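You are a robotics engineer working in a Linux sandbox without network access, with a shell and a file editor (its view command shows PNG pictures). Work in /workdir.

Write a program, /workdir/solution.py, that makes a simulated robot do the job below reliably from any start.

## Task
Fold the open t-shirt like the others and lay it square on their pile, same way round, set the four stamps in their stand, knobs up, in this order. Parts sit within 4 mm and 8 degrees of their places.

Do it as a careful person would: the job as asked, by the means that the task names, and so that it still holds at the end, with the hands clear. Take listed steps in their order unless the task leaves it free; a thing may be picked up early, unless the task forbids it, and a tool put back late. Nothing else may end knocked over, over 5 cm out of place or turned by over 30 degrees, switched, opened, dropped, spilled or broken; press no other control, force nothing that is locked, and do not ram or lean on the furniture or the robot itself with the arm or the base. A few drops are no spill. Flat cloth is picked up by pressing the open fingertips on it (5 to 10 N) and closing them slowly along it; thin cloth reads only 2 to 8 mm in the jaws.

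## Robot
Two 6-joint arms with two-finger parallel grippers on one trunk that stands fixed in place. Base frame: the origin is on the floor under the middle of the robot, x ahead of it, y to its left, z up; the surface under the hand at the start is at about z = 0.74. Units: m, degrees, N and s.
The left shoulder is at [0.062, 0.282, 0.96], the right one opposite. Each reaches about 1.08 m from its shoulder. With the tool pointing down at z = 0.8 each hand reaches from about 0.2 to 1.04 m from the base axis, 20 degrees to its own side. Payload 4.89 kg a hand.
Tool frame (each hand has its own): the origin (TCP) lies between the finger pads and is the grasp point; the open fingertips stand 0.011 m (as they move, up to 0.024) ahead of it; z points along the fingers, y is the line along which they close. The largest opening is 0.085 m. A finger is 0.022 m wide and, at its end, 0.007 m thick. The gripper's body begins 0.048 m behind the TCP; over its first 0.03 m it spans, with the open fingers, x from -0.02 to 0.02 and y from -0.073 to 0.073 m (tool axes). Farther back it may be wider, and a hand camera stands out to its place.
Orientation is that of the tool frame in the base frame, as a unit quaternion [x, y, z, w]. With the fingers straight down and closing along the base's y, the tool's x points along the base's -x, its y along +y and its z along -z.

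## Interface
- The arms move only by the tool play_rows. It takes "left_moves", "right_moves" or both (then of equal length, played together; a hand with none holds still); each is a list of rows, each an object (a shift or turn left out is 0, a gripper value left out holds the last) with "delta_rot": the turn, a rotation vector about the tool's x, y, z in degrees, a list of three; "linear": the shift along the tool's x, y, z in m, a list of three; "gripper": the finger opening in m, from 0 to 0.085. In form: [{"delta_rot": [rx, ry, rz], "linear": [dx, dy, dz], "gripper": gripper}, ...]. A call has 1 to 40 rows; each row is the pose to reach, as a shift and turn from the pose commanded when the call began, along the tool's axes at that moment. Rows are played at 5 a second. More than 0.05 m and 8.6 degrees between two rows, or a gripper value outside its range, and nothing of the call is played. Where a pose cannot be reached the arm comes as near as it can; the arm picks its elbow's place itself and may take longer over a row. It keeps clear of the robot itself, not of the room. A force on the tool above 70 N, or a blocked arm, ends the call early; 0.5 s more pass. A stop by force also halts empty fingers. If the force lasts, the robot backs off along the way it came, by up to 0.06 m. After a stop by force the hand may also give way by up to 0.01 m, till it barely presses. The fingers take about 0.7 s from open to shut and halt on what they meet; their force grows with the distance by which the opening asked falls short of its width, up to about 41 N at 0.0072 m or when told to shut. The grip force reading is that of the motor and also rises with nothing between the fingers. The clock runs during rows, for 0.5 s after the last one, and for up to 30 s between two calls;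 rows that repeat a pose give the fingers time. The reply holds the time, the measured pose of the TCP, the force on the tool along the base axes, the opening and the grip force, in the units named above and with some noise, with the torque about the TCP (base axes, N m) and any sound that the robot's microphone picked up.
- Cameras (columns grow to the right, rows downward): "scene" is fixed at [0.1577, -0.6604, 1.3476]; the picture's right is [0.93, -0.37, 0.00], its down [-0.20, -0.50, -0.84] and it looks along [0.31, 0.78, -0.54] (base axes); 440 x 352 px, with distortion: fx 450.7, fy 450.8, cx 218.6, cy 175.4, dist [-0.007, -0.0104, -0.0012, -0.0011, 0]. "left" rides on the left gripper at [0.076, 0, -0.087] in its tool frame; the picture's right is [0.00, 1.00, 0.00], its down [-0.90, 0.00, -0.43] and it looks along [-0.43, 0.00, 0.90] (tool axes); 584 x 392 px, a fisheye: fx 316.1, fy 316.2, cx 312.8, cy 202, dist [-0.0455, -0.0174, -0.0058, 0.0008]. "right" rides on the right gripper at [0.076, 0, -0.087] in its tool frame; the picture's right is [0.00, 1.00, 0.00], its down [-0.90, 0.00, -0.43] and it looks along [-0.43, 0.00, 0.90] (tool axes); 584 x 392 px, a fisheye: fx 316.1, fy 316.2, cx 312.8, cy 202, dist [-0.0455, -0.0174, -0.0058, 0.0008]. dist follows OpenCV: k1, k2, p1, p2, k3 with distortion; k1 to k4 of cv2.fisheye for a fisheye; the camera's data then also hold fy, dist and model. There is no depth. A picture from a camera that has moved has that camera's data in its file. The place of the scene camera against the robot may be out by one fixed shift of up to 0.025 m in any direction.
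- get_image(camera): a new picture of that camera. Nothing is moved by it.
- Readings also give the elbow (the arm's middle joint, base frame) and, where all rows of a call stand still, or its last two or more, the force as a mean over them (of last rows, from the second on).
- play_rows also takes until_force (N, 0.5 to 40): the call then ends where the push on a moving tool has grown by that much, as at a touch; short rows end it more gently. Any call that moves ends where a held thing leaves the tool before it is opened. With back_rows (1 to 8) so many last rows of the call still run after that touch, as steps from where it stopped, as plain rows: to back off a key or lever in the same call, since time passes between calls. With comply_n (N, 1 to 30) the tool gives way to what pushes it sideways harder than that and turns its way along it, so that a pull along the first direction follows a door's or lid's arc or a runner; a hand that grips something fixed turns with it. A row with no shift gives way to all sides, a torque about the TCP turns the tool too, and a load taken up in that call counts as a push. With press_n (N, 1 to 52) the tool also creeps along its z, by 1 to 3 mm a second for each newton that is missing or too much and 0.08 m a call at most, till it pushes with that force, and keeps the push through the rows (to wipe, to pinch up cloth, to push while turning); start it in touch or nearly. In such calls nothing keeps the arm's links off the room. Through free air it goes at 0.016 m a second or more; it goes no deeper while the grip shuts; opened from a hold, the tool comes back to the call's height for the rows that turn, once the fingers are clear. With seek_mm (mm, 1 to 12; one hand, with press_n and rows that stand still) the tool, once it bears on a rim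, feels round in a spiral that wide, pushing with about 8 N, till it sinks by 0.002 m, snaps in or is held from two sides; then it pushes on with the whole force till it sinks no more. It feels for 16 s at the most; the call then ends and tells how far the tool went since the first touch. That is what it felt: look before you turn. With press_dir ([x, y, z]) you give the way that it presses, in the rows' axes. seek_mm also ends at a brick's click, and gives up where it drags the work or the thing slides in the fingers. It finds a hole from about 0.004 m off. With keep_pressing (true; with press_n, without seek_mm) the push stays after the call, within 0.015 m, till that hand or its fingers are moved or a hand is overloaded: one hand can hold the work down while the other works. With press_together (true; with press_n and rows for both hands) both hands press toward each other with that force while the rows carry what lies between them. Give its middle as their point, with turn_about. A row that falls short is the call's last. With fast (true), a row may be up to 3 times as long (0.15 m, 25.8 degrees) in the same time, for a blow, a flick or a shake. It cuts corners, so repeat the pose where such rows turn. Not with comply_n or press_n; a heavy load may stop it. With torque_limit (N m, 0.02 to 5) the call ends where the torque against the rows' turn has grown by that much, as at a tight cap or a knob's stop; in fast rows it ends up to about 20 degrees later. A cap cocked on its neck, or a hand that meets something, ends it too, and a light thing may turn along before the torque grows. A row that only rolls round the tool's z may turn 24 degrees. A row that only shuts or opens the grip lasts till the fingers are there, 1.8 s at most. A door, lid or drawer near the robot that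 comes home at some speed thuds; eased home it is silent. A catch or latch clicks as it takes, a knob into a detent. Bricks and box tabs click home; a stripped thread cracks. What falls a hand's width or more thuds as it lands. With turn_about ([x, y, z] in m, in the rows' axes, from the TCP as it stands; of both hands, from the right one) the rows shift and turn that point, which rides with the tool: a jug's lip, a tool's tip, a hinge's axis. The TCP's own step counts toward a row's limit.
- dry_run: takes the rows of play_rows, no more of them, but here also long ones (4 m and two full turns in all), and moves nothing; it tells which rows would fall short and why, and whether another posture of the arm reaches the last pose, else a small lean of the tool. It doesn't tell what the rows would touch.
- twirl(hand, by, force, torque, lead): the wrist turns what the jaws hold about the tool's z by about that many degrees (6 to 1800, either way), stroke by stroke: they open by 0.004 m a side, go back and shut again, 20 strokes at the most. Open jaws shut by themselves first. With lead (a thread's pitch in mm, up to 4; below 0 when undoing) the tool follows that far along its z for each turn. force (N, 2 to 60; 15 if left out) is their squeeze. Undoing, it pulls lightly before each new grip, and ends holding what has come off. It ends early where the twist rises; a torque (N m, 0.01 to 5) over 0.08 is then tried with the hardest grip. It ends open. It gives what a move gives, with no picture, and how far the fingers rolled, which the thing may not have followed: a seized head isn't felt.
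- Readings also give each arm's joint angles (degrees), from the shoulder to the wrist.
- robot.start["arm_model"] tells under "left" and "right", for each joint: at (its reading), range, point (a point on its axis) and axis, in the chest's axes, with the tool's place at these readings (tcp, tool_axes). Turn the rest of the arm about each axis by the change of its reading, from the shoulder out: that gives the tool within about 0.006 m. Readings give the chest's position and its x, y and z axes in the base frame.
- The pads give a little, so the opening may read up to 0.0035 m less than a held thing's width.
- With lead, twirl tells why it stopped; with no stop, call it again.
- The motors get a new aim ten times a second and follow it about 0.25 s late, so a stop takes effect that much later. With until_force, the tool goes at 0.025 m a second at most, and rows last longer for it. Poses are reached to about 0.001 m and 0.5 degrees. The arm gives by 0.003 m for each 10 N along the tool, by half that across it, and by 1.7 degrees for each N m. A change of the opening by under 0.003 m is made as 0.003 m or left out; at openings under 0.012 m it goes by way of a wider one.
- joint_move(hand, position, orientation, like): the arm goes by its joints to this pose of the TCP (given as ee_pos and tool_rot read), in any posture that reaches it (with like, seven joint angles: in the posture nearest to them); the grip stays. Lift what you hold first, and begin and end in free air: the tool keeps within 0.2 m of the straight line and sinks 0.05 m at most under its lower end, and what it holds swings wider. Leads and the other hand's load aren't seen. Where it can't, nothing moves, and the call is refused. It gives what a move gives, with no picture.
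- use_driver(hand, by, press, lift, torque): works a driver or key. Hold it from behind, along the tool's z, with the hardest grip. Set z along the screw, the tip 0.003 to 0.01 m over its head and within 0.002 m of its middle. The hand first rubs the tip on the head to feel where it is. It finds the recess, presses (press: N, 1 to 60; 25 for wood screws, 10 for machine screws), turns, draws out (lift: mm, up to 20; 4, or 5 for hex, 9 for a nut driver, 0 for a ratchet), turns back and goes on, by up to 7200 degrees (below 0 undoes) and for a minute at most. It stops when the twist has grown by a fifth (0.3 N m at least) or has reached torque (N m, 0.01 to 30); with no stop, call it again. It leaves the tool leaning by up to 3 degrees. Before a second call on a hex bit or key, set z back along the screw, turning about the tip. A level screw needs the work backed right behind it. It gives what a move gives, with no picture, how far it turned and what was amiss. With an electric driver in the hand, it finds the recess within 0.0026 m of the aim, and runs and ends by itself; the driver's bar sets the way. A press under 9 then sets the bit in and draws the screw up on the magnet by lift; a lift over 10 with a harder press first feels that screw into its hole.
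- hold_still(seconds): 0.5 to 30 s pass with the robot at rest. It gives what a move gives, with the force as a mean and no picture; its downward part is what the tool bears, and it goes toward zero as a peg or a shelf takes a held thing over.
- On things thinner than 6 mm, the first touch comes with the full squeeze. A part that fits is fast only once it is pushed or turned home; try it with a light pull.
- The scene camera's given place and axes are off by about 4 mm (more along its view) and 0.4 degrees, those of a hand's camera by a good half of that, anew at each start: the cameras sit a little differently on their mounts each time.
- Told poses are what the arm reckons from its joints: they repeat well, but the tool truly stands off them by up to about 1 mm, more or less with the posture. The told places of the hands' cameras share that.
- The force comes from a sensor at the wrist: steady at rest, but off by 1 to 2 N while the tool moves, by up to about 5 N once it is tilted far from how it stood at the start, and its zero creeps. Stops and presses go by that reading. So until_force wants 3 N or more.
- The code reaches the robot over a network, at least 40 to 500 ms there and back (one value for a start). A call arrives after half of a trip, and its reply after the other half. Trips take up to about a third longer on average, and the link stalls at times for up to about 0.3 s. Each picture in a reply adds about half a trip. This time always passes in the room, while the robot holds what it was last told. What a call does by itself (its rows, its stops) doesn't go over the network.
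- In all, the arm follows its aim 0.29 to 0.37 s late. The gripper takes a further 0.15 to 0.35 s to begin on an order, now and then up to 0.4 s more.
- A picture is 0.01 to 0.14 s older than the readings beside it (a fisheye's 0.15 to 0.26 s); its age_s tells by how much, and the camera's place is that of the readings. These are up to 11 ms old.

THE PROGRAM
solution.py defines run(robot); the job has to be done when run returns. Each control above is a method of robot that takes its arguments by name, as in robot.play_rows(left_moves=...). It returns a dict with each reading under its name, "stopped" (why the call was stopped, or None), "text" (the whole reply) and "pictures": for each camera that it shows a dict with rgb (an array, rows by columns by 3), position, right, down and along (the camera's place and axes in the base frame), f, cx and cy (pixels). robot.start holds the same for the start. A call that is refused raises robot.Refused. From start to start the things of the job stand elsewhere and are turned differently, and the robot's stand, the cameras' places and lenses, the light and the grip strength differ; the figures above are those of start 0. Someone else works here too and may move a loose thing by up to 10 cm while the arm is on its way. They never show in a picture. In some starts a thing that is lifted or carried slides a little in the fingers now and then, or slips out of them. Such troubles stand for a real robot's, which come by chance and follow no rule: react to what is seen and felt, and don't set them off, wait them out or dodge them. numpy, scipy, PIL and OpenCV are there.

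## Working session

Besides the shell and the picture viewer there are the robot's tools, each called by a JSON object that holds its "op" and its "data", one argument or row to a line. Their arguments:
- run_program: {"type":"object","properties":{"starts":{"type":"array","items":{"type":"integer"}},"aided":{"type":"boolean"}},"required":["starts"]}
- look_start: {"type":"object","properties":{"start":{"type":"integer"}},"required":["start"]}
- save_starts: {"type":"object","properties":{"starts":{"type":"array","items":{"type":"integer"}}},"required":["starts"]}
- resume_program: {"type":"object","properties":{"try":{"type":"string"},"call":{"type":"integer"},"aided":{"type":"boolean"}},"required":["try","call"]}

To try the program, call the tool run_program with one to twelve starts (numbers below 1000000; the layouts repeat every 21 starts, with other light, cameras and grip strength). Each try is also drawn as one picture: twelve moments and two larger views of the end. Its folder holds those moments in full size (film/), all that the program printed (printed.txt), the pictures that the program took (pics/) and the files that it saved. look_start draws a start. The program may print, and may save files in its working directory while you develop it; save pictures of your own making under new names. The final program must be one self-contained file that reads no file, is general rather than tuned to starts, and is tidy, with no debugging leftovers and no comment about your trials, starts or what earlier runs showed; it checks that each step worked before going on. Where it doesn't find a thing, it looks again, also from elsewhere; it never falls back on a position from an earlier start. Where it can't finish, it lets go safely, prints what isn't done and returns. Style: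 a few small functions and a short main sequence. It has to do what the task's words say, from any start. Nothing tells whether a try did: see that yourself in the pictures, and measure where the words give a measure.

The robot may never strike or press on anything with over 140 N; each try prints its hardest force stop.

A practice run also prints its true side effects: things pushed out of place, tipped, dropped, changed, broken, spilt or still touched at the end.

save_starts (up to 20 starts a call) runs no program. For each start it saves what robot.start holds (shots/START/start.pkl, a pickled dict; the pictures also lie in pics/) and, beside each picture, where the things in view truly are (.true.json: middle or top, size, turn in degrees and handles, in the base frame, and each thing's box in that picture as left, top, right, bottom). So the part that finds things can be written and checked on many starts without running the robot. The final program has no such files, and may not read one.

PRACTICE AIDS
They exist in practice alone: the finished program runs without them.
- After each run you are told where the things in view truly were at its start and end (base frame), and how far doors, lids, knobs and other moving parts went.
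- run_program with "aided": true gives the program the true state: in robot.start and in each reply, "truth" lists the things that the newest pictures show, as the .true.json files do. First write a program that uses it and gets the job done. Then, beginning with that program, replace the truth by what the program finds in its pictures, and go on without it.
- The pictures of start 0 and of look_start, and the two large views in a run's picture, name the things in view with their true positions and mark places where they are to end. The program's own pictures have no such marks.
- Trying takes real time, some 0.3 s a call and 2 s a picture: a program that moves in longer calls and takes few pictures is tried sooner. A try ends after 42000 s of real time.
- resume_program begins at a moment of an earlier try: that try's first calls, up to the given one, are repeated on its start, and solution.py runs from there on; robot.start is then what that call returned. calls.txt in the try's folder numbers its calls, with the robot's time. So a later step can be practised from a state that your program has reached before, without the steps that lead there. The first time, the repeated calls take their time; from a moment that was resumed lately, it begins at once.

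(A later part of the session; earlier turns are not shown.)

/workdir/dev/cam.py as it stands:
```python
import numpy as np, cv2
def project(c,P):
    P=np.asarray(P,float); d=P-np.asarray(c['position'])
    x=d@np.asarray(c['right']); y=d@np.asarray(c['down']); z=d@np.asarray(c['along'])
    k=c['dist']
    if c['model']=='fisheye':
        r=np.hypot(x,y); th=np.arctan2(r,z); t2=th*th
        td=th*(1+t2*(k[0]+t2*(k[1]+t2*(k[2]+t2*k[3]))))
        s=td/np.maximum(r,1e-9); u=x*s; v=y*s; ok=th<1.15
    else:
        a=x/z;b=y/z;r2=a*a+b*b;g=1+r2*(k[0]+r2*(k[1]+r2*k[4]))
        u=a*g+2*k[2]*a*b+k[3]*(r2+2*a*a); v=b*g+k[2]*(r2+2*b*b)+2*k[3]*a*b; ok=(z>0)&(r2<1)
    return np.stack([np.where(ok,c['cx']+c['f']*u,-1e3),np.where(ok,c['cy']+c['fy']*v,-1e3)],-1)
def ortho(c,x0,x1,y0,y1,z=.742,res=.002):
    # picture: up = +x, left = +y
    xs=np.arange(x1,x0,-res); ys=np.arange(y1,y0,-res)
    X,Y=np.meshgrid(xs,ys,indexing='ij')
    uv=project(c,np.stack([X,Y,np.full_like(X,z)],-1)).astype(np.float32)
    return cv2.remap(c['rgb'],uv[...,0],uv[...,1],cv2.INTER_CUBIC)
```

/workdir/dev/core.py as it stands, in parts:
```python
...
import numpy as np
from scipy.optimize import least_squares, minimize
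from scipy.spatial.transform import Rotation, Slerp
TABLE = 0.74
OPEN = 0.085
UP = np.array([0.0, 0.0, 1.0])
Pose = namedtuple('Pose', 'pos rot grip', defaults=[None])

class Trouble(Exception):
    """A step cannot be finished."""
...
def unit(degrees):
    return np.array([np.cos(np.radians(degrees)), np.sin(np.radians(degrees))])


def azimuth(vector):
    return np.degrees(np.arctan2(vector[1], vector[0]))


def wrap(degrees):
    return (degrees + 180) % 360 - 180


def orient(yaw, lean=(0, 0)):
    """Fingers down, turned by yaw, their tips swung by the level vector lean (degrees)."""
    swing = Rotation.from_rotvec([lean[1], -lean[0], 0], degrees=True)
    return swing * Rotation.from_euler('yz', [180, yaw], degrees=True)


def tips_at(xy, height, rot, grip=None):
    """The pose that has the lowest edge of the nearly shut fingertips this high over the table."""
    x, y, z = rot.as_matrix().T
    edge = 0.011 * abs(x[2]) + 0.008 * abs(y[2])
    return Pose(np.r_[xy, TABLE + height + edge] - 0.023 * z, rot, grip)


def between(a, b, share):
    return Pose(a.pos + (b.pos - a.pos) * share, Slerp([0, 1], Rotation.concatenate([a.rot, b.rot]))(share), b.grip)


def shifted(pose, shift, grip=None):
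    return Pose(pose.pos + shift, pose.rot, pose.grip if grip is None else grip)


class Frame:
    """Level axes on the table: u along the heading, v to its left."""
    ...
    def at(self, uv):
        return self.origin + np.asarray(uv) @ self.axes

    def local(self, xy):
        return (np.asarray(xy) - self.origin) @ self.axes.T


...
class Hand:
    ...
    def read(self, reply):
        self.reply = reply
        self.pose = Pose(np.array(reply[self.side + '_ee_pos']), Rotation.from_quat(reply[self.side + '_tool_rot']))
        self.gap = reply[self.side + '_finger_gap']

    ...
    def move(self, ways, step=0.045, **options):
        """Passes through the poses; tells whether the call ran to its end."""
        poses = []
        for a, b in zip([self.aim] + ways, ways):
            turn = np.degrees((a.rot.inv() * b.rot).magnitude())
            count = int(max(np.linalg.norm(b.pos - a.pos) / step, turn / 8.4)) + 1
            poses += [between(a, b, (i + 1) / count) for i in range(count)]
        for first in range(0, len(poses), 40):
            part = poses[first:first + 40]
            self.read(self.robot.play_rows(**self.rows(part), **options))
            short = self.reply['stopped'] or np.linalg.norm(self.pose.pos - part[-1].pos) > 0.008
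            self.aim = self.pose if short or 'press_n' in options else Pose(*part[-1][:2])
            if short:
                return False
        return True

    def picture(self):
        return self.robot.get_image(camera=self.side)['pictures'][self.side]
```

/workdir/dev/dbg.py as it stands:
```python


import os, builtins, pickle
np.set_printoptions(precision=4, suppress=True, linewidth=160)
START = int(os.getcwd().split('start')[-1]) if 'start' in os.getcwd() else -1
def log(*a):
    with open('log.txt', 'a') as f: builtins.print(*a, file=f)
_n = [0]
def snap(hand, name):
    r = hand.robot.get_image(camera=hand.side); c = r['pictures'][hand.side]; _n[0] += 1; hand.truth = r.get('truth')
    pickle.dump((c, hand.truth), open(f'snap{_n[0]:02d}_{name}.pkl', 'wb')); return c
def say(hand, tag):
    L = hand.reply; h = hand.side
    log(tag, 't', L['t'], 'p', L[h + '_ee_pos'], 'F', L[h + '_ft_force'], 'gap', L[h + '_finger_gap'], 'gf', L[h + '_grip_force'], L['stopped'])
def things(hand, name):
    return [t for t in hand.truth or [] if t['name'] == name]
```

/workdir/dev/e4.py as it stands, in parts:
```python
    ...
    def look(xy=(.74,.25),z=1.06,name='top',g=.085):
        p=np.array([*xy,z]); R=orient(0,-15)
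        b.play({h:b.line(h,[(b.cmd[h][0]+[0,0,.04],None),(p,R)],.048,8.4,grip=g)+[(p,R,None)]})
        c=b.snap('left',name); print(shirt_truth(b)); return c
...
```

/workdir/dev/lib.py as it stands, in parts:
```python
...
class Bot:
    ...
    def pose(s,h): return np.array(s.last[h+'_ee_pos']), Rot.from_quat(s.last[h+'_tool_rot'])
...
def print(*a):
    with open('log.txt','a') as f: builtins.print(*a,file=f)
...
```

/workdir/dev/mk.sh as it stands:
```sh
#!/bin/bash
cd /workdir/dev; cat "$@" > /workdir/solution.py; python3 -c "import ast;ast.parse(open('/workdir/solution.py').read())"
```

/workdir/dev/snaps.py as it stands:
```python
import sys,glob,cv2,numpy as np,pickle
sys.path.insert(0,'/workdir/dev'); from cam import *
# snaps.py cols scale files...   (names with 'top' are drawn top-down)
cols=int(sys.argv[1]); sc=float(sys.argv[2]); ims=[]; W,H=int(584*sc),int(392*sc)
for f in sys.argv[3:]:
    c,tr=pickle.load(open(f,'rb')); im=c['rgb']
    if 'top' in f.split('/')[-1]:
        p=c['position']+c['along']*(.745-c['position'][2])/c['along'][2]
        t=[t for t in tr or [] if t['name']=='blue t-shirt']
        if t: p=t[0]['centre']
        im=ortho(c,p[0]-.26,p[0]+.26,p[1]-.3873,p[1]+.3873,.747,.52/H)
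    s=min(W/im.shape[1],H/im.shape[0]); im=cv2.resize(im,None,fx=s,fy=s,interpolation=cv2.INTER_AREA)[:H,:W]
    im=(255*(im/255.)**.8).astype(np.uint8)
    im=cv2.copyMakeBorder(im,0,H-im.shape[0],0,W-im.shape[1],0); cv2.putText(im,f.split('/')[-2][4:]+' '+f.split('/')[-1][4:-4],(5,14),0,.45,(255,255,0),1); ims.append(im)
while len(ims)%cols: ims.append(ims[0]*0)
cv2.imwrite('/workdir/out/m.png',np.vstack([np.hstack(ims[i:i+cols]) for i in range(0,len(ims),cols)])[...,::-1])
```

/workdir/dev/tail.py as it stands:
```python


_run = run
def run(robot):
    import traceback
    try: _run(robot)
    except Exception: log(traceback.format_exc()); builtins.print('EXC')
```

View /workdir/out/m.png

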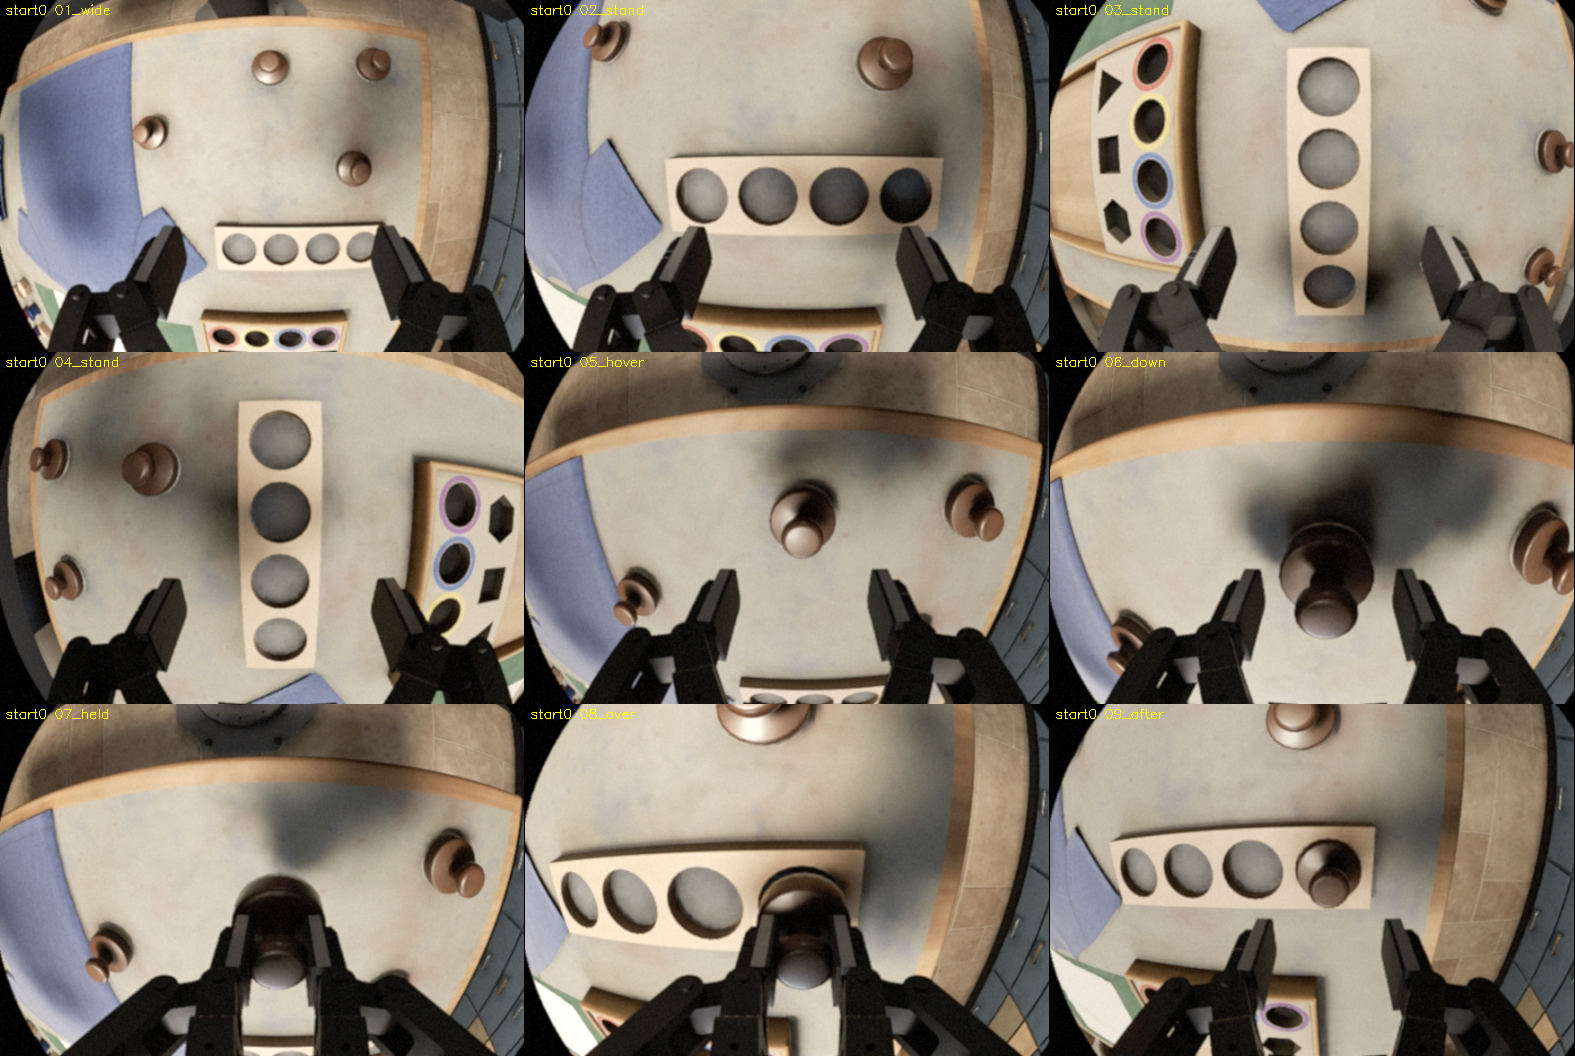

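```bash
cd /workdir; sed -n 8,24p runs/009_start18/calls.txt | cut -c1-260; grep -n -E '^(False|True)' runs/009_start18/log.txt | head -1 | cut -c1-200; python3 dev/snaps.py 4 0.66 runs/009_start18/snap0[1-8]*.pkl; python3 - <<'EOF'
import pickle,glob
for f in sorted(glob.glob('/workdir/runs/009_start18/snap0[1-9]*')):
    c,t=pickle.load(open(f,'rb')); print(f[-16:],c['position'].round(3),[x['centre'] for x in t if x['name']=='round stamp'])
EOF
```

```text
8 4.9 s get_image
9 8.1 s play_rows
10 8.3 s get_image
11 11.7 s play_rows
12 11.8 s get_image
13 14.8 s play_rows
14 16.4 s play_rows
15 16.5 s get_image
16 19.9 s play_rows
17 20.1 s get_image
18 25.9 s play_rows
19 27.0 s play_rows
20 27.1 s get_image
21 28.8 s play_rows
22 28.9 s get_image
23 30.7 s play_rows
24 32.3 s play_rows
7:False 0.7616101364871662 [{'name': 'round stamp', 'centre': [0.771, 0.147, 0.763], 'size': [0.046, 0.046, 0.046], 'yaw': -76.0, 'tilt': 0, 'foot_top_z': [0.74, 0.786]}, {'name': 'round stamp', 'cent
/snap01_wide.pkl [0.71  0.12  1.103] [[0.771, 0.147, 0.763], [0.657, 0.232, 0.763], [0.722, 0.048, 0.763], [0.6, 0.093, 0.763]]
snap02_stand.pkl [0.813 0.151 0.973] [[0.771, 0.147, 0.763], [0.657, 0.232, 0.763], [0.722, 0.048, 0.763], [0.6, 0.093, 0.763]]
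snap03_stand.pkl [0.866 0.1   0.974] [[0.771, 0.147, 0.763], [0.657, 0.232, 0.763], [0.722, 0.048, 0.763], [0.6, 0.093, 0.763]]
snap04_stand.pkl [0.813 0.163 0.972] [[0.771, 0.147, 0.763], [0.657, 0.232, 0.763], [0.722, 0.048, 0.763], [0.6, 0.093, 0.763]]
snap05_hover.pkl [ 0.828 -0.014  0.936] [[0.771, 0.147, 0.763], [0.657, 0.232, 0.763], [0.722, 0.048, 0.763], [0.6, 0.093, 0.763]]
/snap06_down.pkl [0.696 0.147 0.871] [[0.763, 0.16, 0.763], [0.657, 0.232, 0.763], [0.722, 0.048, 0.763], [0.6, 0.093, 0.763]]
/snap07_held.pkl [0.695 0.147 0.93 ] [[0.763, 0.15, 0.763], [0.657, 0.232, 0.763], [0.722, 0.048, 0.763], [0.6, 0.093, 0.763]]
/snap08_over.pkl [0.79  0.234 0.894] [[0.763, 0.15, 0.763], [0.657, 0.232, 0.763], [0.722, 0.048, 0.763], [0.6, 0.093, 0.763]]
snap09_after.pkl [0.79  0.234 0.938] [[0.763, 0.15, 0.763], [0.657, 0.232, 0.763], [0.722, 0.048, 0.763], [0.6, 0.093, 0.763]]
```

View /workdir/out/m.png

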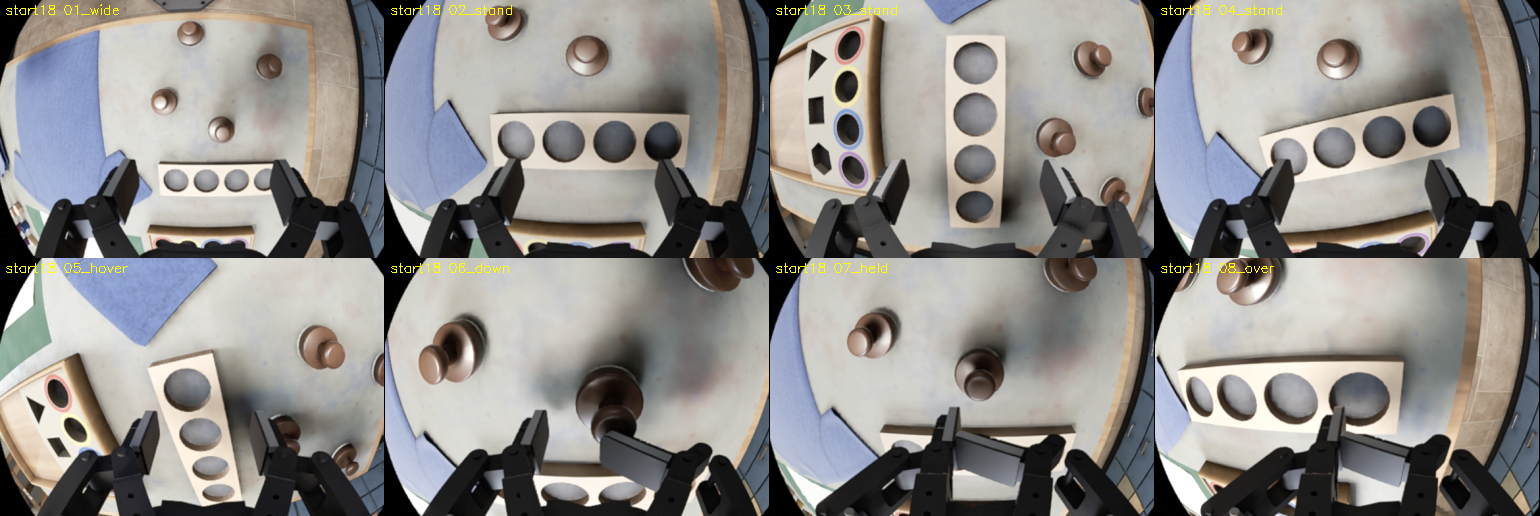

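```bash
cd /workdir
python3 - <<'EOF'
import sys,pickle,json,glob; sys.path.insert(0,'/workdir/dev')
import numpy as np,cv2
from cam import project
np.set_printoptions(precision=3,suppress=True,linewidth=200)
base={'left':np.array([.06,.42]),'right':np.array([.06,-.42])}
for s in list(range(24))+[39,41]:
    st=pickle.load(open(f'shots/{s}/start.pkl','rb')); out=[]
    T={}
    for cam in ('left','right','scene'):
        for t in json.load(open(f'shots/{s}/pics/000_{cam}.true.json'))['things']: T[(t['name'],tuple(t['centre']))]=t
    sh=[t for t in T.values() if t['name']=='blue t-shirt'][0]; c0=np.array(sh['centre'])
    for cam in ('left','right'):
        c=st['pictures'][cam]; im=cv2.GaussianBlur(c['rgb'],(5,5),0).astype(float)
        g=np.mgrid[-.18:.18:.01,-.13:.13:.01].reshape(2,-1).T; P=np.c_[c0[:2]+g,np.full(len(g),.743)]
        uv=project(c,P); ok=(uv[:,0]>30)&(uv[:,0]<560)&(uv[:,1]>2)&(uv[:,1]<240)
        b=(im[...,2]-im[...,:2].max(-1))/(im.sum(-1)+20); b2=np.log((im[...,2]+5)/(im[...,1]+5))
        if ok.sum()>30:
            v=b[uv[ok,1].astype(int),uv[ok,0].astype(int)]; w=b[:240,60:530]; w=w[(im[:240,60:530].sum(-1)>330)&(w<np.percentile(v,2)*.7)]
            out.append(f"{cam[0]} cloth {np.percentile(v,[2,50])} rest {np.percentile(w,[50,97])}")
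    stand=[t for t in T.values() if t['name']=='stamp stand']; 
    hand='left' if c0[1]<0 else 'right'
    print(s,*out,'r',np.sort([np.linalg.norm(np.array(t['centre'][:2])-base[hand]) for t in T.values() if t['name']=='round stamp']))
EOF
```

```text
0 l cloth [0.    0.064] rest [-0.068 -0.041] r cloth [0.09  0.111] rest [-0.044  0.023] r [0.314 0.412 0.446 0.586]
1 l cloth [0.095 0.112] rest [-0.044 -0.024] r cloth [0.069 0.076] rest [-0.059 -0.026] r [0.748 0.838 0.845 0.861]
2 l cloth [0.109 0.125] rest [-0.025 -0.01 ] r cloth [0.074 0.09 ] rest [-0.071 -0.013] r [0.773 0.815 0.835 0.926]
3 l cloth [0.129 0.137] rest [-0.014  0.003] r [0.843 0.844 0.88  0.926]
4 l cloth [0.126 0.14 ] rest [-0.028  0.   ] r cloth [0.093 0.106] rest [-0.033  0.006] r [0.704 0.798 0.843 0.87 ]
5 l cloth [0.11  0.134] rest [-0.021  0.006] r cloth [0.079 0.083] rest [-0.028  0.   ] r [0.85  0.855 0.856 0.956]
6 l cloth [0.136 0.145] rest [-0.022  0.011] r cloth [0.111 0.118] rest [-0.022  0.003] r [0.738 0.764 0.767 0.889]
7 l cloth [0.111 0.123] rest [-0.037 -0.015] r cloth [0.081 0.097] rest [-0.036 -0.006] r [0.806 0.843 0.864 0.922]
8 l cloth [0.04  0.078] rest [-0.035 -0.006] r cloth [0.095 0.109] rest [-0.032  0.02 ] r [0.415 0.416 0.49  0.505]
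9 l cloth [0.124 0.136] rest [-0.037  0.022] r cloth [0.095 0.105] rest [-0.033  0.006] r [0.835 0.86  0.931 0.931]
10 l cloth [0.13  0.141] rest [-0.012  0.007] r [0.757 0.842 0.849 0.902]
11 l cloth [-0.016  0.074] rest [-0.047 -0.017] r cloth [0.099 0.11 ] rest [-0.024  0.016] r [0.31  0.405 0.421 0.474]
12 l cloth [0.095 0.108] rest [-0.047 -0.019] r cloth [0.067 0.073] rest [-0.089 -0.026] r [0.747 0.83  0.854 0.861]
13 l cloth [0.104 0.117] rest [-0.036 -0.015] r cloth [0.075 0.091] rest [-0.048 -0.012] r [0.733 0.814 0.84  0.895]
14 l cloth [0.115 0.133] rest [-0.029  0.004] r cloth [0.081 0.112] rest [-0.063  0.006] r [0.73  0.795 0.885 0.915]
15 l cloth [0.051 0.093] rest [-0.019 -0.002] r cloth [0.08  0.109] rest [-0.012  0.027] r [0.373 0.382 0.517 0.568]
16 l cloth [0.102 0.124] rest [-0.017  0.012] r cloth [0.138 0.155] rest [-0.021  0.017] r [0.375 0.439 0.467 0.583]
17 l cloth [0.085 0.095] rest [-0.05   0.002] r cloth [0.082 0.089] rest [-0.037  0.001] r [0.87  0.886 0.894 0.952]
18 l cloth [0.059 0.074] rest [-0.061 -0.003] r cloth [0.09  0.101] rest [-0.033  0.021] r [0.626 0.631 0.759 0.762]
19 l cloth [0.116 0.125] rest [-0.046 -0.019] r [0.745 0.829 0.873 0.916]
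20 l cloth [0.109 0.125] rest [-0.034 -0.016] r cloth [0.088 0.102] rest [-0.059 -0.005] r [0.743 0.824 0.84  0.86 ]
21 l cloth [0.076 0.11 ] rest [-0.049 -0.017] r cloth [0.112 0.136] rest [-0.033  0.007] r [0.314 0.412 0.446 0.586]
22 l cloth [0.063 0.077] rest [-0.053 -0.005] r cloth [0.048 0.053] rest [-0.068 -0.034] r [0.748 0.838 0.845 0.861]
23 l cloth [0.099 0.111] rest [-0.074 -0.009] r cloth [0.079 0.084] rest [-0.072 -0.031] r [0.773 0.815 0.835 0.926]
39 r cloth [0.095 0.102] rest [-0.095 -0.004] r [0.626 0.631 0.759 0.762]
41 l cloth [0.096 0.115] rest [-0.05  -0.011] r [0.743 0.824 0.84  0.86 ]
```

```bash
cd /workdir; python3 - <<'EOF'
s=open('dev/core.py').read()
old=s[s.index("            self.read(self.robot.play_rows"):]
new='''            self.read(self.robot.play_rows(**self.rows(part), **options))
            miss, twist = apart(self.pose, part[-1])
            short = self.reply['stopped'] or miss > 0.008 or twist > 4
            self.aim = self.pose if short or 'press_n' in options else Pose(*part[-1][:2])
            if short:
                return False
        return True

    def go(self, ways, **options):
        if not self.move(ways, **options):
            raise Trouble(f"the {self.side} hand did not get through: {self.reply['stopped']}")

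    def reaches(self, pose):
        """Whether the arm gets to the pose with a little to spare."""
        out = pose.pos[:2] - self.base
        spare = np.r_[out, 0] * 0.015 * np.sign(np.linalg.norm(out) - EASY_REACH) / np.linalg.norm(out)
        ways = [self.swung(pose), shifted(pose, spare)]
        return 'short' not in self.robot.dry_run(**self.rows(ways))['text']

    def swung(self, pose):
        """The pose half way to this one, turned the way that keeps the wrist off its stop."""
        ahead = azimuth((self.aim.pos + pose.pos)[:2] / 2 - self.base)
        turn = wrap(yaw_of(pose) - ahead) - wrap(yaw_of(self.aim) - ahead)
        start, end = (spin(share * turn) * p.rot for share, p in ((0.5, self.aim), (-0.5, pose)))
        return between(Pose(self.aim.pos, start), Pose(pose.pos, end, pose.grip), 0.5)

    def travel(self, pose, clear=0.1):
        """Goes to the pose from above, with the TCP at least this high over the table on the way."""
        start, end = (shifted(p, UP * max(0, TABLE + clear - p.pos[2])) for p in (self.aim, pose))
        middle = self.swung(pose)
        self.go([start, Pose((start.pos + end.pos) / 2, middle.rot, pose.grip), end, pose])

    def picture(self):
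        return balanced(self.robot.get_image(camera=self.side)['pictures'][self.side])
'''
s=s.replace(old,new)
s=s.replace("""            turn = np.degrees((a.rot.inv() * b.rot).magnitude())
            count = int(max(np.linalg.norm(b.pos - a.pos) / step, turn / 8.4)) + 1
""","""            distance, turn = apart(a, b)
            count = int(max(distance / step, turn / 8.4)) + 1
""")
s=s.replace("""def orient(yaw""","""def spin(degrees):
    return Rotation.from_euler('z', degrees, degrees=True)


def orient(yaw""")
s=s.replace("def tips_at(","""def yaw_of(pose):
    x, y, _, _ = pose.rot.as_quat()
    return wrap(2 * azimuth([y, -x]))


def tips_at(""")
s=s.replace("def between(","""def apart(a, b):
    return np.linalg.norm(a.pos - b.pos), np.degrees((a.rot.inv() * b.rot).magnitude())


def between(""")
s=s.replace("OPEN = 0.085\n","OPEN = 0.085\nEASY_REACH = 0.55\n")
open('dev/core.py','w').write(s)
EOF
cat > dev/see.py <<'EOF'


# ---------------------------------------------------------------- seeing

def balanced(picture):
    """Adds the picture's log colours, taken against those of the grey table top."""
    logs = np.log(cv2.GaussianBlur(picture['rgb'].astype(np.float32), (0, 0), 0.8) + 6)
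    red, green, blue = logs.transpose(2, 0, 1)
    grey = (abs(red - green) < 0.15) & (abs(blue - green + 0.07) < 0.2) & (green > 4.6) & (green < 5.5)
    return {**picture, 'logs': logs - (np.median(logs[grey], axis=0) if grey.any() else 5.2)}


def colours(picture, points, z):
    """Log red, green and blue at these points of a level plane; nan where the camera can't see."""
    rays = np.dstack([points, np.full(points.shape[:2], z)]) - picture['position']
    x, y, depth = (rays @ picture[axis] for axis in ('right', 'down', 'along'))
    off = np.hypot(x, y) + 1e-9
    angle = np.arctan2(off, depth)
    scale = angle * np.polyval([*picture['dist'][::-1], 1], angle ** 2) / off
    columns, rows = picture['cx'] + picture['f'] * x * scale, picture['cy'] + picture['fy'] * y * scale
    logs = cv2.remap(picture['logs'], columns.astype(np.float32), rows.astype(np.float32), cv2.INTER_LINEAR,
                     borderValue=(np.nan,) * 3)
    logs[(angle > 0.95) | ((y > 0.13 * depth) & (abs(x) > 0.29 * depth))] = np.nan
    return logs.transpose(2, 0, 1)


def ramp(value, low, high):
    """Runs from -1 at low to 1 at high; 0 for what is unseen."""
    return np.nan_to_num(np.clip(2 * (value - low) / (high - low) - 1, -1, 1))


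def cloth(red, green, blue):
    return ramp(np.minimum(blue - np.maximum(red, green), blue + 1.6), 0.18, 0.3)


def printed(red, green, blue):
    return ramp(red, -0.05, 0.1)


def wood(red, green, blue):
    return np.minimum(ramp(red - green, 0.02, 0.08), ramp(blue, -0.7, -0.4))


def brown(red, green, blue):
    return ramp(red - green, 0.1, 0.2)


def grid(half_u, half_v, cell):
    u, v = (np.arange(-round(half / cell), round(half / cell) + 1) * cell for half in (half_u, half_v))
    return np.dstack(np.meshgrid(u, v, indexing='ij'))


def match(picture, shape, look, z, around, spread, headings, cell):
    """The best fit of a shape, which has the look inside and not round it: its score and its frame."""
    inside, radius = shape
    field = around + grid(radius + spread, radius + spread, cell)
    seen = look(*colours(picture, field, z)).astype(np.float32)
    patch, rim = grid(radius, radius, cell), np.ones((2 * round(0.014 / cell) + 1,) * 2, np.uint8)
    best = -1, None
    for heading in headings:
        mask = inside(*Frame((0, 0), heading).local(patch).transpose(2, 0, 1)).astype(np.float32)
        band = cv2.dilate(mask, rim) - mask
        scores = cv2.matchTemplate(seen, (mask / mask.sum() - band / band.sum()) / 2, cv2.TM_CCORR)
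        row, column = np.unravel_index(scores.argmax(), scores.shape)
        if scores[row, column] > best[0]:
            best = scores[row, column], Frame(field[row, column] - patch[0, 0], heading)
    return best


def find(picture, shape, look, z, least, turn=360):
    """The frame of the shape in the picture, or None where nothing scores as much as least."""
    below = picture['position'][:2]
    _, rough = match(picture, shape, look, z, below, 0.35, range(0, turn, 6), 0.004)
    score, frame = match(picture, shape, look, z, rough.origin, 0.008, rough.heading + np.arange(-4, 4.1, 0.5), 0.0015)
    return (frame if score >= least else None), score


HALF_SHIRT = np.array([(-0.22, 0), (-0.22, 0.166), (0.04, 0.169), (0.025, 0.206), (0.1174, 0.259),
                       (0.186, 0.142), (0.228, 0.0555), (0.215, 0)])
HOLES = np.array([(0.056 * (i - 1.5), 0) for i in range(4)])


def in_shirt(u, v):
    inside = np.zeros(u.shape, bool)
    for (u0, v0), (u1, v1) in zip(HALF_SHIRT, HALF_SHIRT[1:]):
        inside ^= ((v0 <= abs(v)) != (v1 <= abs(v))) & (u < u0 + (u1 - u0) * (abs(v) - v0) / (v1 - v0))
    return inside


def in_stand(u, v):
    return (abs(u) < 0.116) & (abs(v) < 0.032) & (np.hypot(u % 0.056 - 0.028, v) > 0.0245)


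SHIRT = in_shirt, 0.31
PILE = lambda u, v: (abs(u) < 0.11) & (abs(v) < 0.095), 0.17
STAND = in_stand, 0.14
STAMP = lambda u, v: np.hypot(u, v) < 0.023, 0.04
EOF
cat > dev/t1.py <<'EOF'
import sys,pickle,glob,time
exec(open('/workdir/dev/core.py').read()+open('/workdir/dev/see.py').read())
np.set_printoptions(precision=4,suppress=True,linewidth=200)
def feat(c,z=.75):
    P=c['position'][:2]-grid(.3,.35,.002); L=colours(c,P,z)
    a=np.nan_to_num(np.exp(L.transpose(1,2,0))*180).clip(0,255)
    f=np.dstack([brown(*L),wood(*L),cloth(*L)])*127+128
    return np.vstack([a,f]).astype(np.uint8)
if __name__=='__main__':
    ims=[]
    for f in sys.argv[1:]:
        c=pickle.load(open(f,'rb')); c=c[0] if isinstance(c,tuple) else c['pictures']['right']
        ims.append(feat(balanced(c)))
    cv2.imwrite('/workdir/out/m.png',np.hstack(ims)[...,::-1])
EOF
python3 dev/t1.py runs/009_start{0,4}/snap01* runs/007_start17/snap0[14]* shots/22/start.pkl; python3 - <<'EOF'
exec(open('/workdir/dev/core.py').read())
for y in (0,50,-120,170): print(yaw_of(Pose(0,orient(y,(20,-30)))))
EOF
```

```text
0.0
50.0
-119.99999999999999
170.0
```

View /workdir/out/m.png

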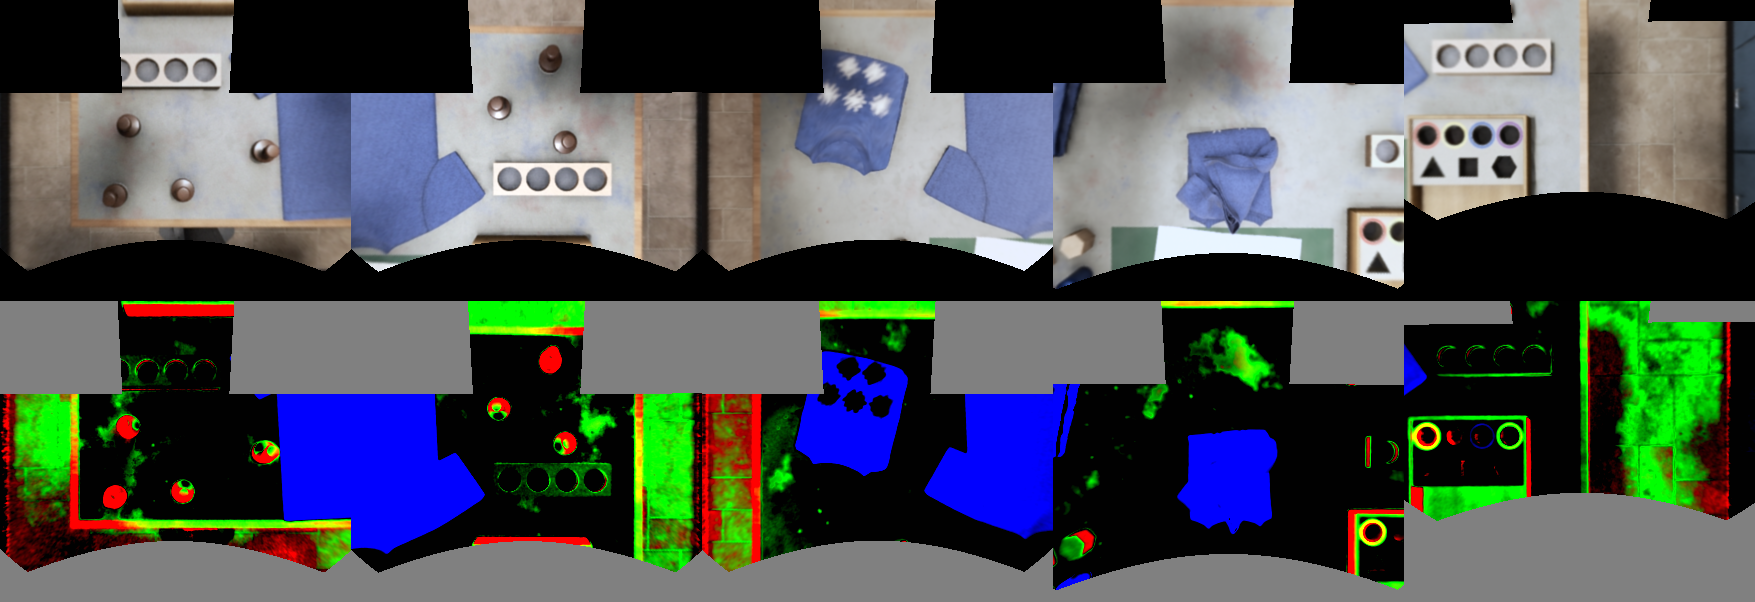

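```bash
cd /workdir; python3 - <<'EOF'
s=open('dev/see.py').read()
s=s.replace("""    return np.minimum(ramp(red - green, 0.02, 0.08), ramp(blue, -0.7, -0.4))""","""    around = cv2.blur(np.nan_to_num(red).clip(-0.5, 0.5), (len(red) // 12,) * 2)
    return ramp(red - around, -0.04, 0.08)""")
s=s.replace("ramp(red - green, 0.1, 0.2)","ramp(red - green - 0.05 * green.clip(-1, 0), 0.04, 0.16)")
open('dev/see.py','w').write(s)
EOF
cat > dev/t2.py <<'EOF'
import json
exec(open('/workdir/dev/t1.py').read().split('def feat')[0])
def cases():
    for s in (0,1,2,4,5,9,12,16,18,22,23,39):
        st=pickle.load(open(f'shots/{s}/start.pkl','rb')); T=[]
        for cam in ('left','right','scene'): T+=json.load(open(f'shots/{s}/pics/000_{cam}.true.json'))['things']
        for cam in ('left','right'): yield f'{s}{cam[0]}',st['pictures'][cam],T
    for f in glob.glob('runs/009*/snap01*')+glob.glob('runs/007*/snap01*')[:4]:
        c,T=pickle.load(open(f,'rb')); yield f[5:16],c,T
for name,c,T in cases():
    c=balanced(c); out=[]; t0=time.time()
    for nm,shape,look,z,turn in (('blue t-shirt',SHIRT,cloth,.744,360),('folded blue t-shirt',PILE,lambda *l:np.maximum(cloth(*l),printed(*l)),.775,180),('stamp stand',STAND,wood,.758,180),('round stamp',STAMP,brown,.758,1)):
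        if nm[0]=='f': look=cloth
        f,sc=find(c,shape,look,z,-1,turn); tt=[np.array(t['centre'][:2]) for t in T if t['name']==nm]
        e=min([np.linalg.norm(f.origin-p) for p in tt]+[9]); out.append(f"{nm[:5]} {sc:.2f} {e*1000:4.0f}mm {f.heading:5.1f}")
    print(name,*out,f'{time.time()-t0:.1f}s',sep=' | ')
EOF
python3 dev/t2.py
```

```text
0l | blue  0.20  434mm  97.0 | folde 0.33 9000mm  93.0 | stamp 0.76    3mm  90.0 | round 0.38  300mm  -4.0 | 0.9s
0r | blue  0.65   10mm   3.0 | folde 0.48 9000mm 123.0 | stamp 0.49   56mm  89.5 | round 0.45  290mm  -4.0 | 0.9s
1l | blue  0.75    8mm 183.5 | folde 0.51 9000mm   3.0 | stamp 0.68    2mm  89.5 | round 0.42  283mm  -4.0 | 0.9s
1r | blue  0.14  759mm  77.5 | folde 0.25 9000mm  91.0 | stamp 0.77    1mm  90.5 | round 0.81    7mm  -4.0 | 0.9s
2l | blue  0.69    8mm 183.0 | folde 0.47 9000mm   3.0 | stamp 0.48  161mm  89.5 | round 0.71  639mm  -4.0 | 0.9s
2r | blue  0.29  149mm  99.0 | folde 0.44 9000mm 118.0 | stamp 0.69    3mm  90.0 | round 0.50  370mm  -4.0 | 0.9s
4l | blue  0.86   12mm 183.0 | folde 0.50 9000mm   3.5 | stamp 0.57   52mm  89.5 | round 0.65  659mm  -4.0 | 0.8s
4r | blue  0.23  198mm 105.5 | folde 0.47 9000mm 117.0 | stamp 0.79    1mm  89.5 | round 0.80   12mm  -4.0 | 0.8s
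5l | blue  0.79   11mm 183.0 | folde 0.48 9000mm  62.0 | stamp 0.56   50mm  89.5 | round 0.68  640mm  -4.0 | 0.8s
5r | blue  0.20  176mm 332.0 | folde 0.45 9000mm  34.0 | stamp 0.76    2mm  90.5 | round 0.79    9mm  -4.0 | 0.8s
9l | blue  0.82   13mm 183.0 | folde 0.56   18mm  98.0 | stamp 0.19  236mm  79.5 | round 0.56  634mm  -4.0 | 0.8s
9r | blue  0.30  112mm 107.0 | folde 0.42  523mm 120.0 | stamp 0.72    2mm  90.0 | round 0.46  432mm  -4.0 | 0.8s
12l | blue  0.79    9mm 183.0 | folde 0.43 9000mm  63.5 | stamp 0.52   54mm  89.5 | round 0.63  721mm  -4.0 | 0.7s
12r | blue  0.20  223mm  99.0 | folde 0.24 9000mm 173.5 | stamp 0.62    4mm  90.5 | round 0.53  415mm  -4.0 | 0.6s
16l | blue  0.20  217mm 209.5 | folde 0.54 9000mm 122.0 | stamp 0.82    2mm  90.0 | round 0.75    7mm  -4.0 | 0.6s
16r | blue  0.63   10mm   2.5 | folde 0.49 9000mm 123.0 | stamp 0.49  179mm  89.0 | round 0.59  587mm  -4.0 | 0.6s
18l | blue  0.17  938mm 121.5 | folde 0.29 9000mm  26.0 | stamp 0.30 9000mm  90.0 | round 0.49   10mm  -4.0 | 0.7s
18r | blue  0.74   13mm   3.0 | folde 0.51 9000mm   3.0 | stamp 0.31 9000mm  89.5 | round 0.76    5mm  -4.0 | 0.7s
22l | blue  0.68    7mm 183.5 | folde 0.39 9000mm  65.0 | stamp 0.27  219mm  -3.0 | round 0.64  714mm  -4.0 | 0.7s
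22r | blue  0.17  875mm 318.5 | folde 0.25 9000mm  89.0 | stamp 0.77    4mm  90.5 | round 0.57  292mm  -4.0 | 0.7s
23l | blue  0.84   11mm 182.5 | folde 0.58 9000mm  85.5 | stamp 0.45  108mm  90.5 | round 0.77    6mm  -4.0 | 0.7s
23r | blue  0.17  211mm  99.5 | folde 0.28 9000mm  76.0 | stamp 0.83    2mm  90.0 | round 0.81    8mm  -4.0 | 0.8s
39l | blue  0.17  350mm  90.5 | folde 0.25 9000mm 173.0 | stamp 0.32  288mm  90.0 | round 0.72   11mm  -4.0 | 0.9s
39r | blue  0.62   14mm   3.0 | folde 0.56 9000mm   3.0 | stamp 0.18  358mm   0.5 | round 0.76    6mm  -4.0 | 0.9s
009_start18 | blue  0.38   25mm   7.5 | folde 0.52 9000mm   3.0 | stamp 0.60    2mm  89.5 | round 0.90    1mm  -4.0 | 0.9s
009_start0/ | blue  0.37   21mm   8.5 | folde 0.52 9000mm   3.5 | stamp 0.63  168mm  90.0 | round 0.81    3mm  -4.0 | 0.9s
009_start4/ | blue  0.44   11mm 182.5 | folde 0.48 9000mm 122.0 | stamp 0.77    1mm  89.5 | round 0.89    4mm  -4.0 | 1.0s
007_start9/ | blue  0.43   15mm 182.0 | folde 0.65    5mm   9.0 | stamp 0.19  817mm  90.0 | round 0.34  955mm  -4.0 | 0.9s
007_start17 | blue  0.40   22mm 183.0 | folde 0.63    3mm 168.0 | stamp 0.20  799mm   2.0 | round 0.33  708mm  -4.0 | 1.0s
007_start14 | blue  0.45   24mm 182.0 | folde 0.64    0mm  18.0 | stamp 0.23  825mm  89.5 | round 0.31  692mm  -4.0 | 1.0s
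007_start35 | blue  0.41   11mm 182.5 | folde 0.65    3mm  20.5 | stamp 0.18  960mm   0.0 | round 0.39  949mm  -4.0 | 0.9s
```

```bash
cd /workdir; cat >> dev/see.py <<'EOF'


def circle(picture, centre, z, channel):
    """Middle of a dark disc the size of a stamp or its hole, and the share of its rim that was seen."""
    ways, radii = unit(np.arange(0, 360, 5)).T, np.linspace(0.018, 0.030, 61)
    for _ in range(3):
        profiles = np.nan_to_num(colours(picture, centre + ways[:, None] * radii[:, None], z)[channel])
        steps = gaussian_filter1d(np.exp(profiles), 2, order=1)
        rim = radii[steps.argmax(axis=1)]
        fit = least_squares(lambda p: ways @ p[:2] + p[2] - rim, [0, 0, np.median(rim)], loss='cauchy', f_scale=3e-4)
        centre = centre + fit.x[:2]
    return centre, np.mean(abs(fit.fun) < 7e-4) * (0.0215 < fit.x[2] < 0.026), fit.x[2]
EOF
sed -i 's/^from scipy.optimize import least_squares, minimize/from scipy.ndimage import binary_fill_holes, gaussian_filter1d\nfrom scipy.optimize import least_squares/' dev/core.py
cat > dev/t3.py <<'EOF'
exec(open('/workdir/dev/t1.py').read().split('def feat')[0])
for s in (0,4,18):
  for f in sorted(glob.glob(f'runs/009_start{s}/snap*')):
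    c,T=pickle.load(open(f,'rb')); c=balanced(c)
    if 'stand' in f:
        t=[t for t in T if t['name']=='stamp stand'][0]; S=Frame(t['centre'][:2],t['yaw']); o=[]
        for h in S.at(HOLES):
            p,q,r=circle(c,h+[.002,-.002],.758,0); o.append(f'{(p-h)*1000} {q:.2f} {r*1000:.1f}')
        print(f[9:],*o,sep=' | ')
    if 'hover' in f:
        o=[]
        for t in T:
            h=np.array(t['centre'][:2])
            if t['name']=='round stamp' and np.linalg.norm(h-c['position'][:2])<.11 and t['centre'][2]<.765:
                p,q,r=circle(c,h+[.002,-.002],.753,2); o.append(f"{(h-c['position'][:2]).round(2)} {(p-h)*1000} {q:.2f} {r*1000:.1f}")
        print(f[9:],*o,sep=' | ')
EOF
sed -i 's/precision=4/precision=2/' dev/t1.py; python3 dev/t3.py
```

```text
start0/snap02_stand.pkl | [ 0.17 -0.72] 0.65 23.6 | [ 0.33 -1.16] 1.00 23.6 | [ 0.3  -1.44] 1.00 23.6 | [ 0.39 -1.86] 0.76 23.6
start0/snap03_stand.pkl | [1.05 1.05] 0.94 23.5 | [1.08 0.95] 1.00 23.6 | [1.07 0.69] 1.00 23.6 | [1.05 0.36] 1.00 23.6
start0/snap04_stand.pkl | [-1.81 -0.02] 1.00 23.6 | [-1.56 -0.33] 0.96 23.5 | [-1.68 -0.52] 1.00 23.6 | [-1.54 -0.75] 1.00 23.6
start0/snap05_hover.pkl | [ 0.08 -0.  ] [ 1.66 -1.97] 0.51 23.7
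start0/snap10_hover.pkl | [ 0.08 -0.  ] [ 0.76 -0.67] 0.39 24.0
start0/snap15_hover.pkl | [ 0.08 -0.  ] [ 1.06 -1.3 ] 0.54 23.7
start0/snap20_hover.pkl | [0.08 0.  ] [ 0.94 -1.89] 0.43 24.3
start4/snap02_stand.pkl | [-1.34 -1.  ] 0.83 23.4 | [-1.09 -1.26] 1.00 23.5 | [-0.83 -1.56] 1.00 23.5 | [-0.7  -1.74] 0.88 23.5
start4/snap03_stand.pkl | [ 1.21 -0.59] 1.00 23.4 | [ 1.38 -0.81] 0.94 23.4 | [ 1.72 -1.21] 1.00 23.5 | [ 1.96 -1.46] 1.00 23.4
start4/snap04_stand.pkl | [-1.68  1.51] 0.97 23.4 | [-1.47  1.16] 1.00 23.5 | [-1.33  0.91] 1.00 23.5 | [-1.2   0.71] 1.00 23.5
start4/snap05_hover.pkl | [ 0.07 -0.  ] [-0.06 -2.2 ] 0.51 23.7
start4/snap10_hover.pkl | [0.07 0.  ] [-0.63 -2.66] 0.57 24.7
start4/snap15_hover.pkl | [0.08 0.  ] [ 0.66 -1.92] 0.56 23.5 | [-0.09 -0.03] [ 2. -2.] 0.00 18.0
start4/snap20_hover.pkl | [ 0.07 -0.  ] [ 0.01 -1.82] 0.60 23.5
start18/snap02_stand.pkl | [-1.35 -1.88] 0.74 23.2 | [-1.52 -1.07] 1.00 23.1 | [-1.84 -0.  ] 1.00 23.1 | [-2.09  1.07] 0.88 23.0
start18/snap03_stand.pkl | [ 2.04 -3.85] 0.86 23.0 | [ 1.83 -2.73] 1.00 23.0 | [ 1.7  -1.58] 1.00 23.0 | [ 1.42 -0.32] 1.00 23.0
start18/snap04_stand.pkl | [-1.43 -1.87] 0.89 23.1 | [-1.66 -0.93] 1.00 23.1 | [-2.01  0.23] 1.00 23.0 | [-2.34  1.55] 0.64 22.9
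start18/snap05_hover.pkl
start18/snap10_hover.pkl | [0.08 0.  ] [-1.19  0.31] 0.44 23.1
start18/snap15_hover.pkl | [0.07 0.  ] [-0.19  0.35] 0.58 23.0 | [-0.05  0.04] [ 2.68 -1.92] 0.00 18.2
start18/snap20_hover.pkl | [ 0.08 -0.  ] [-0.37  0.18] 0.50 22.9
```

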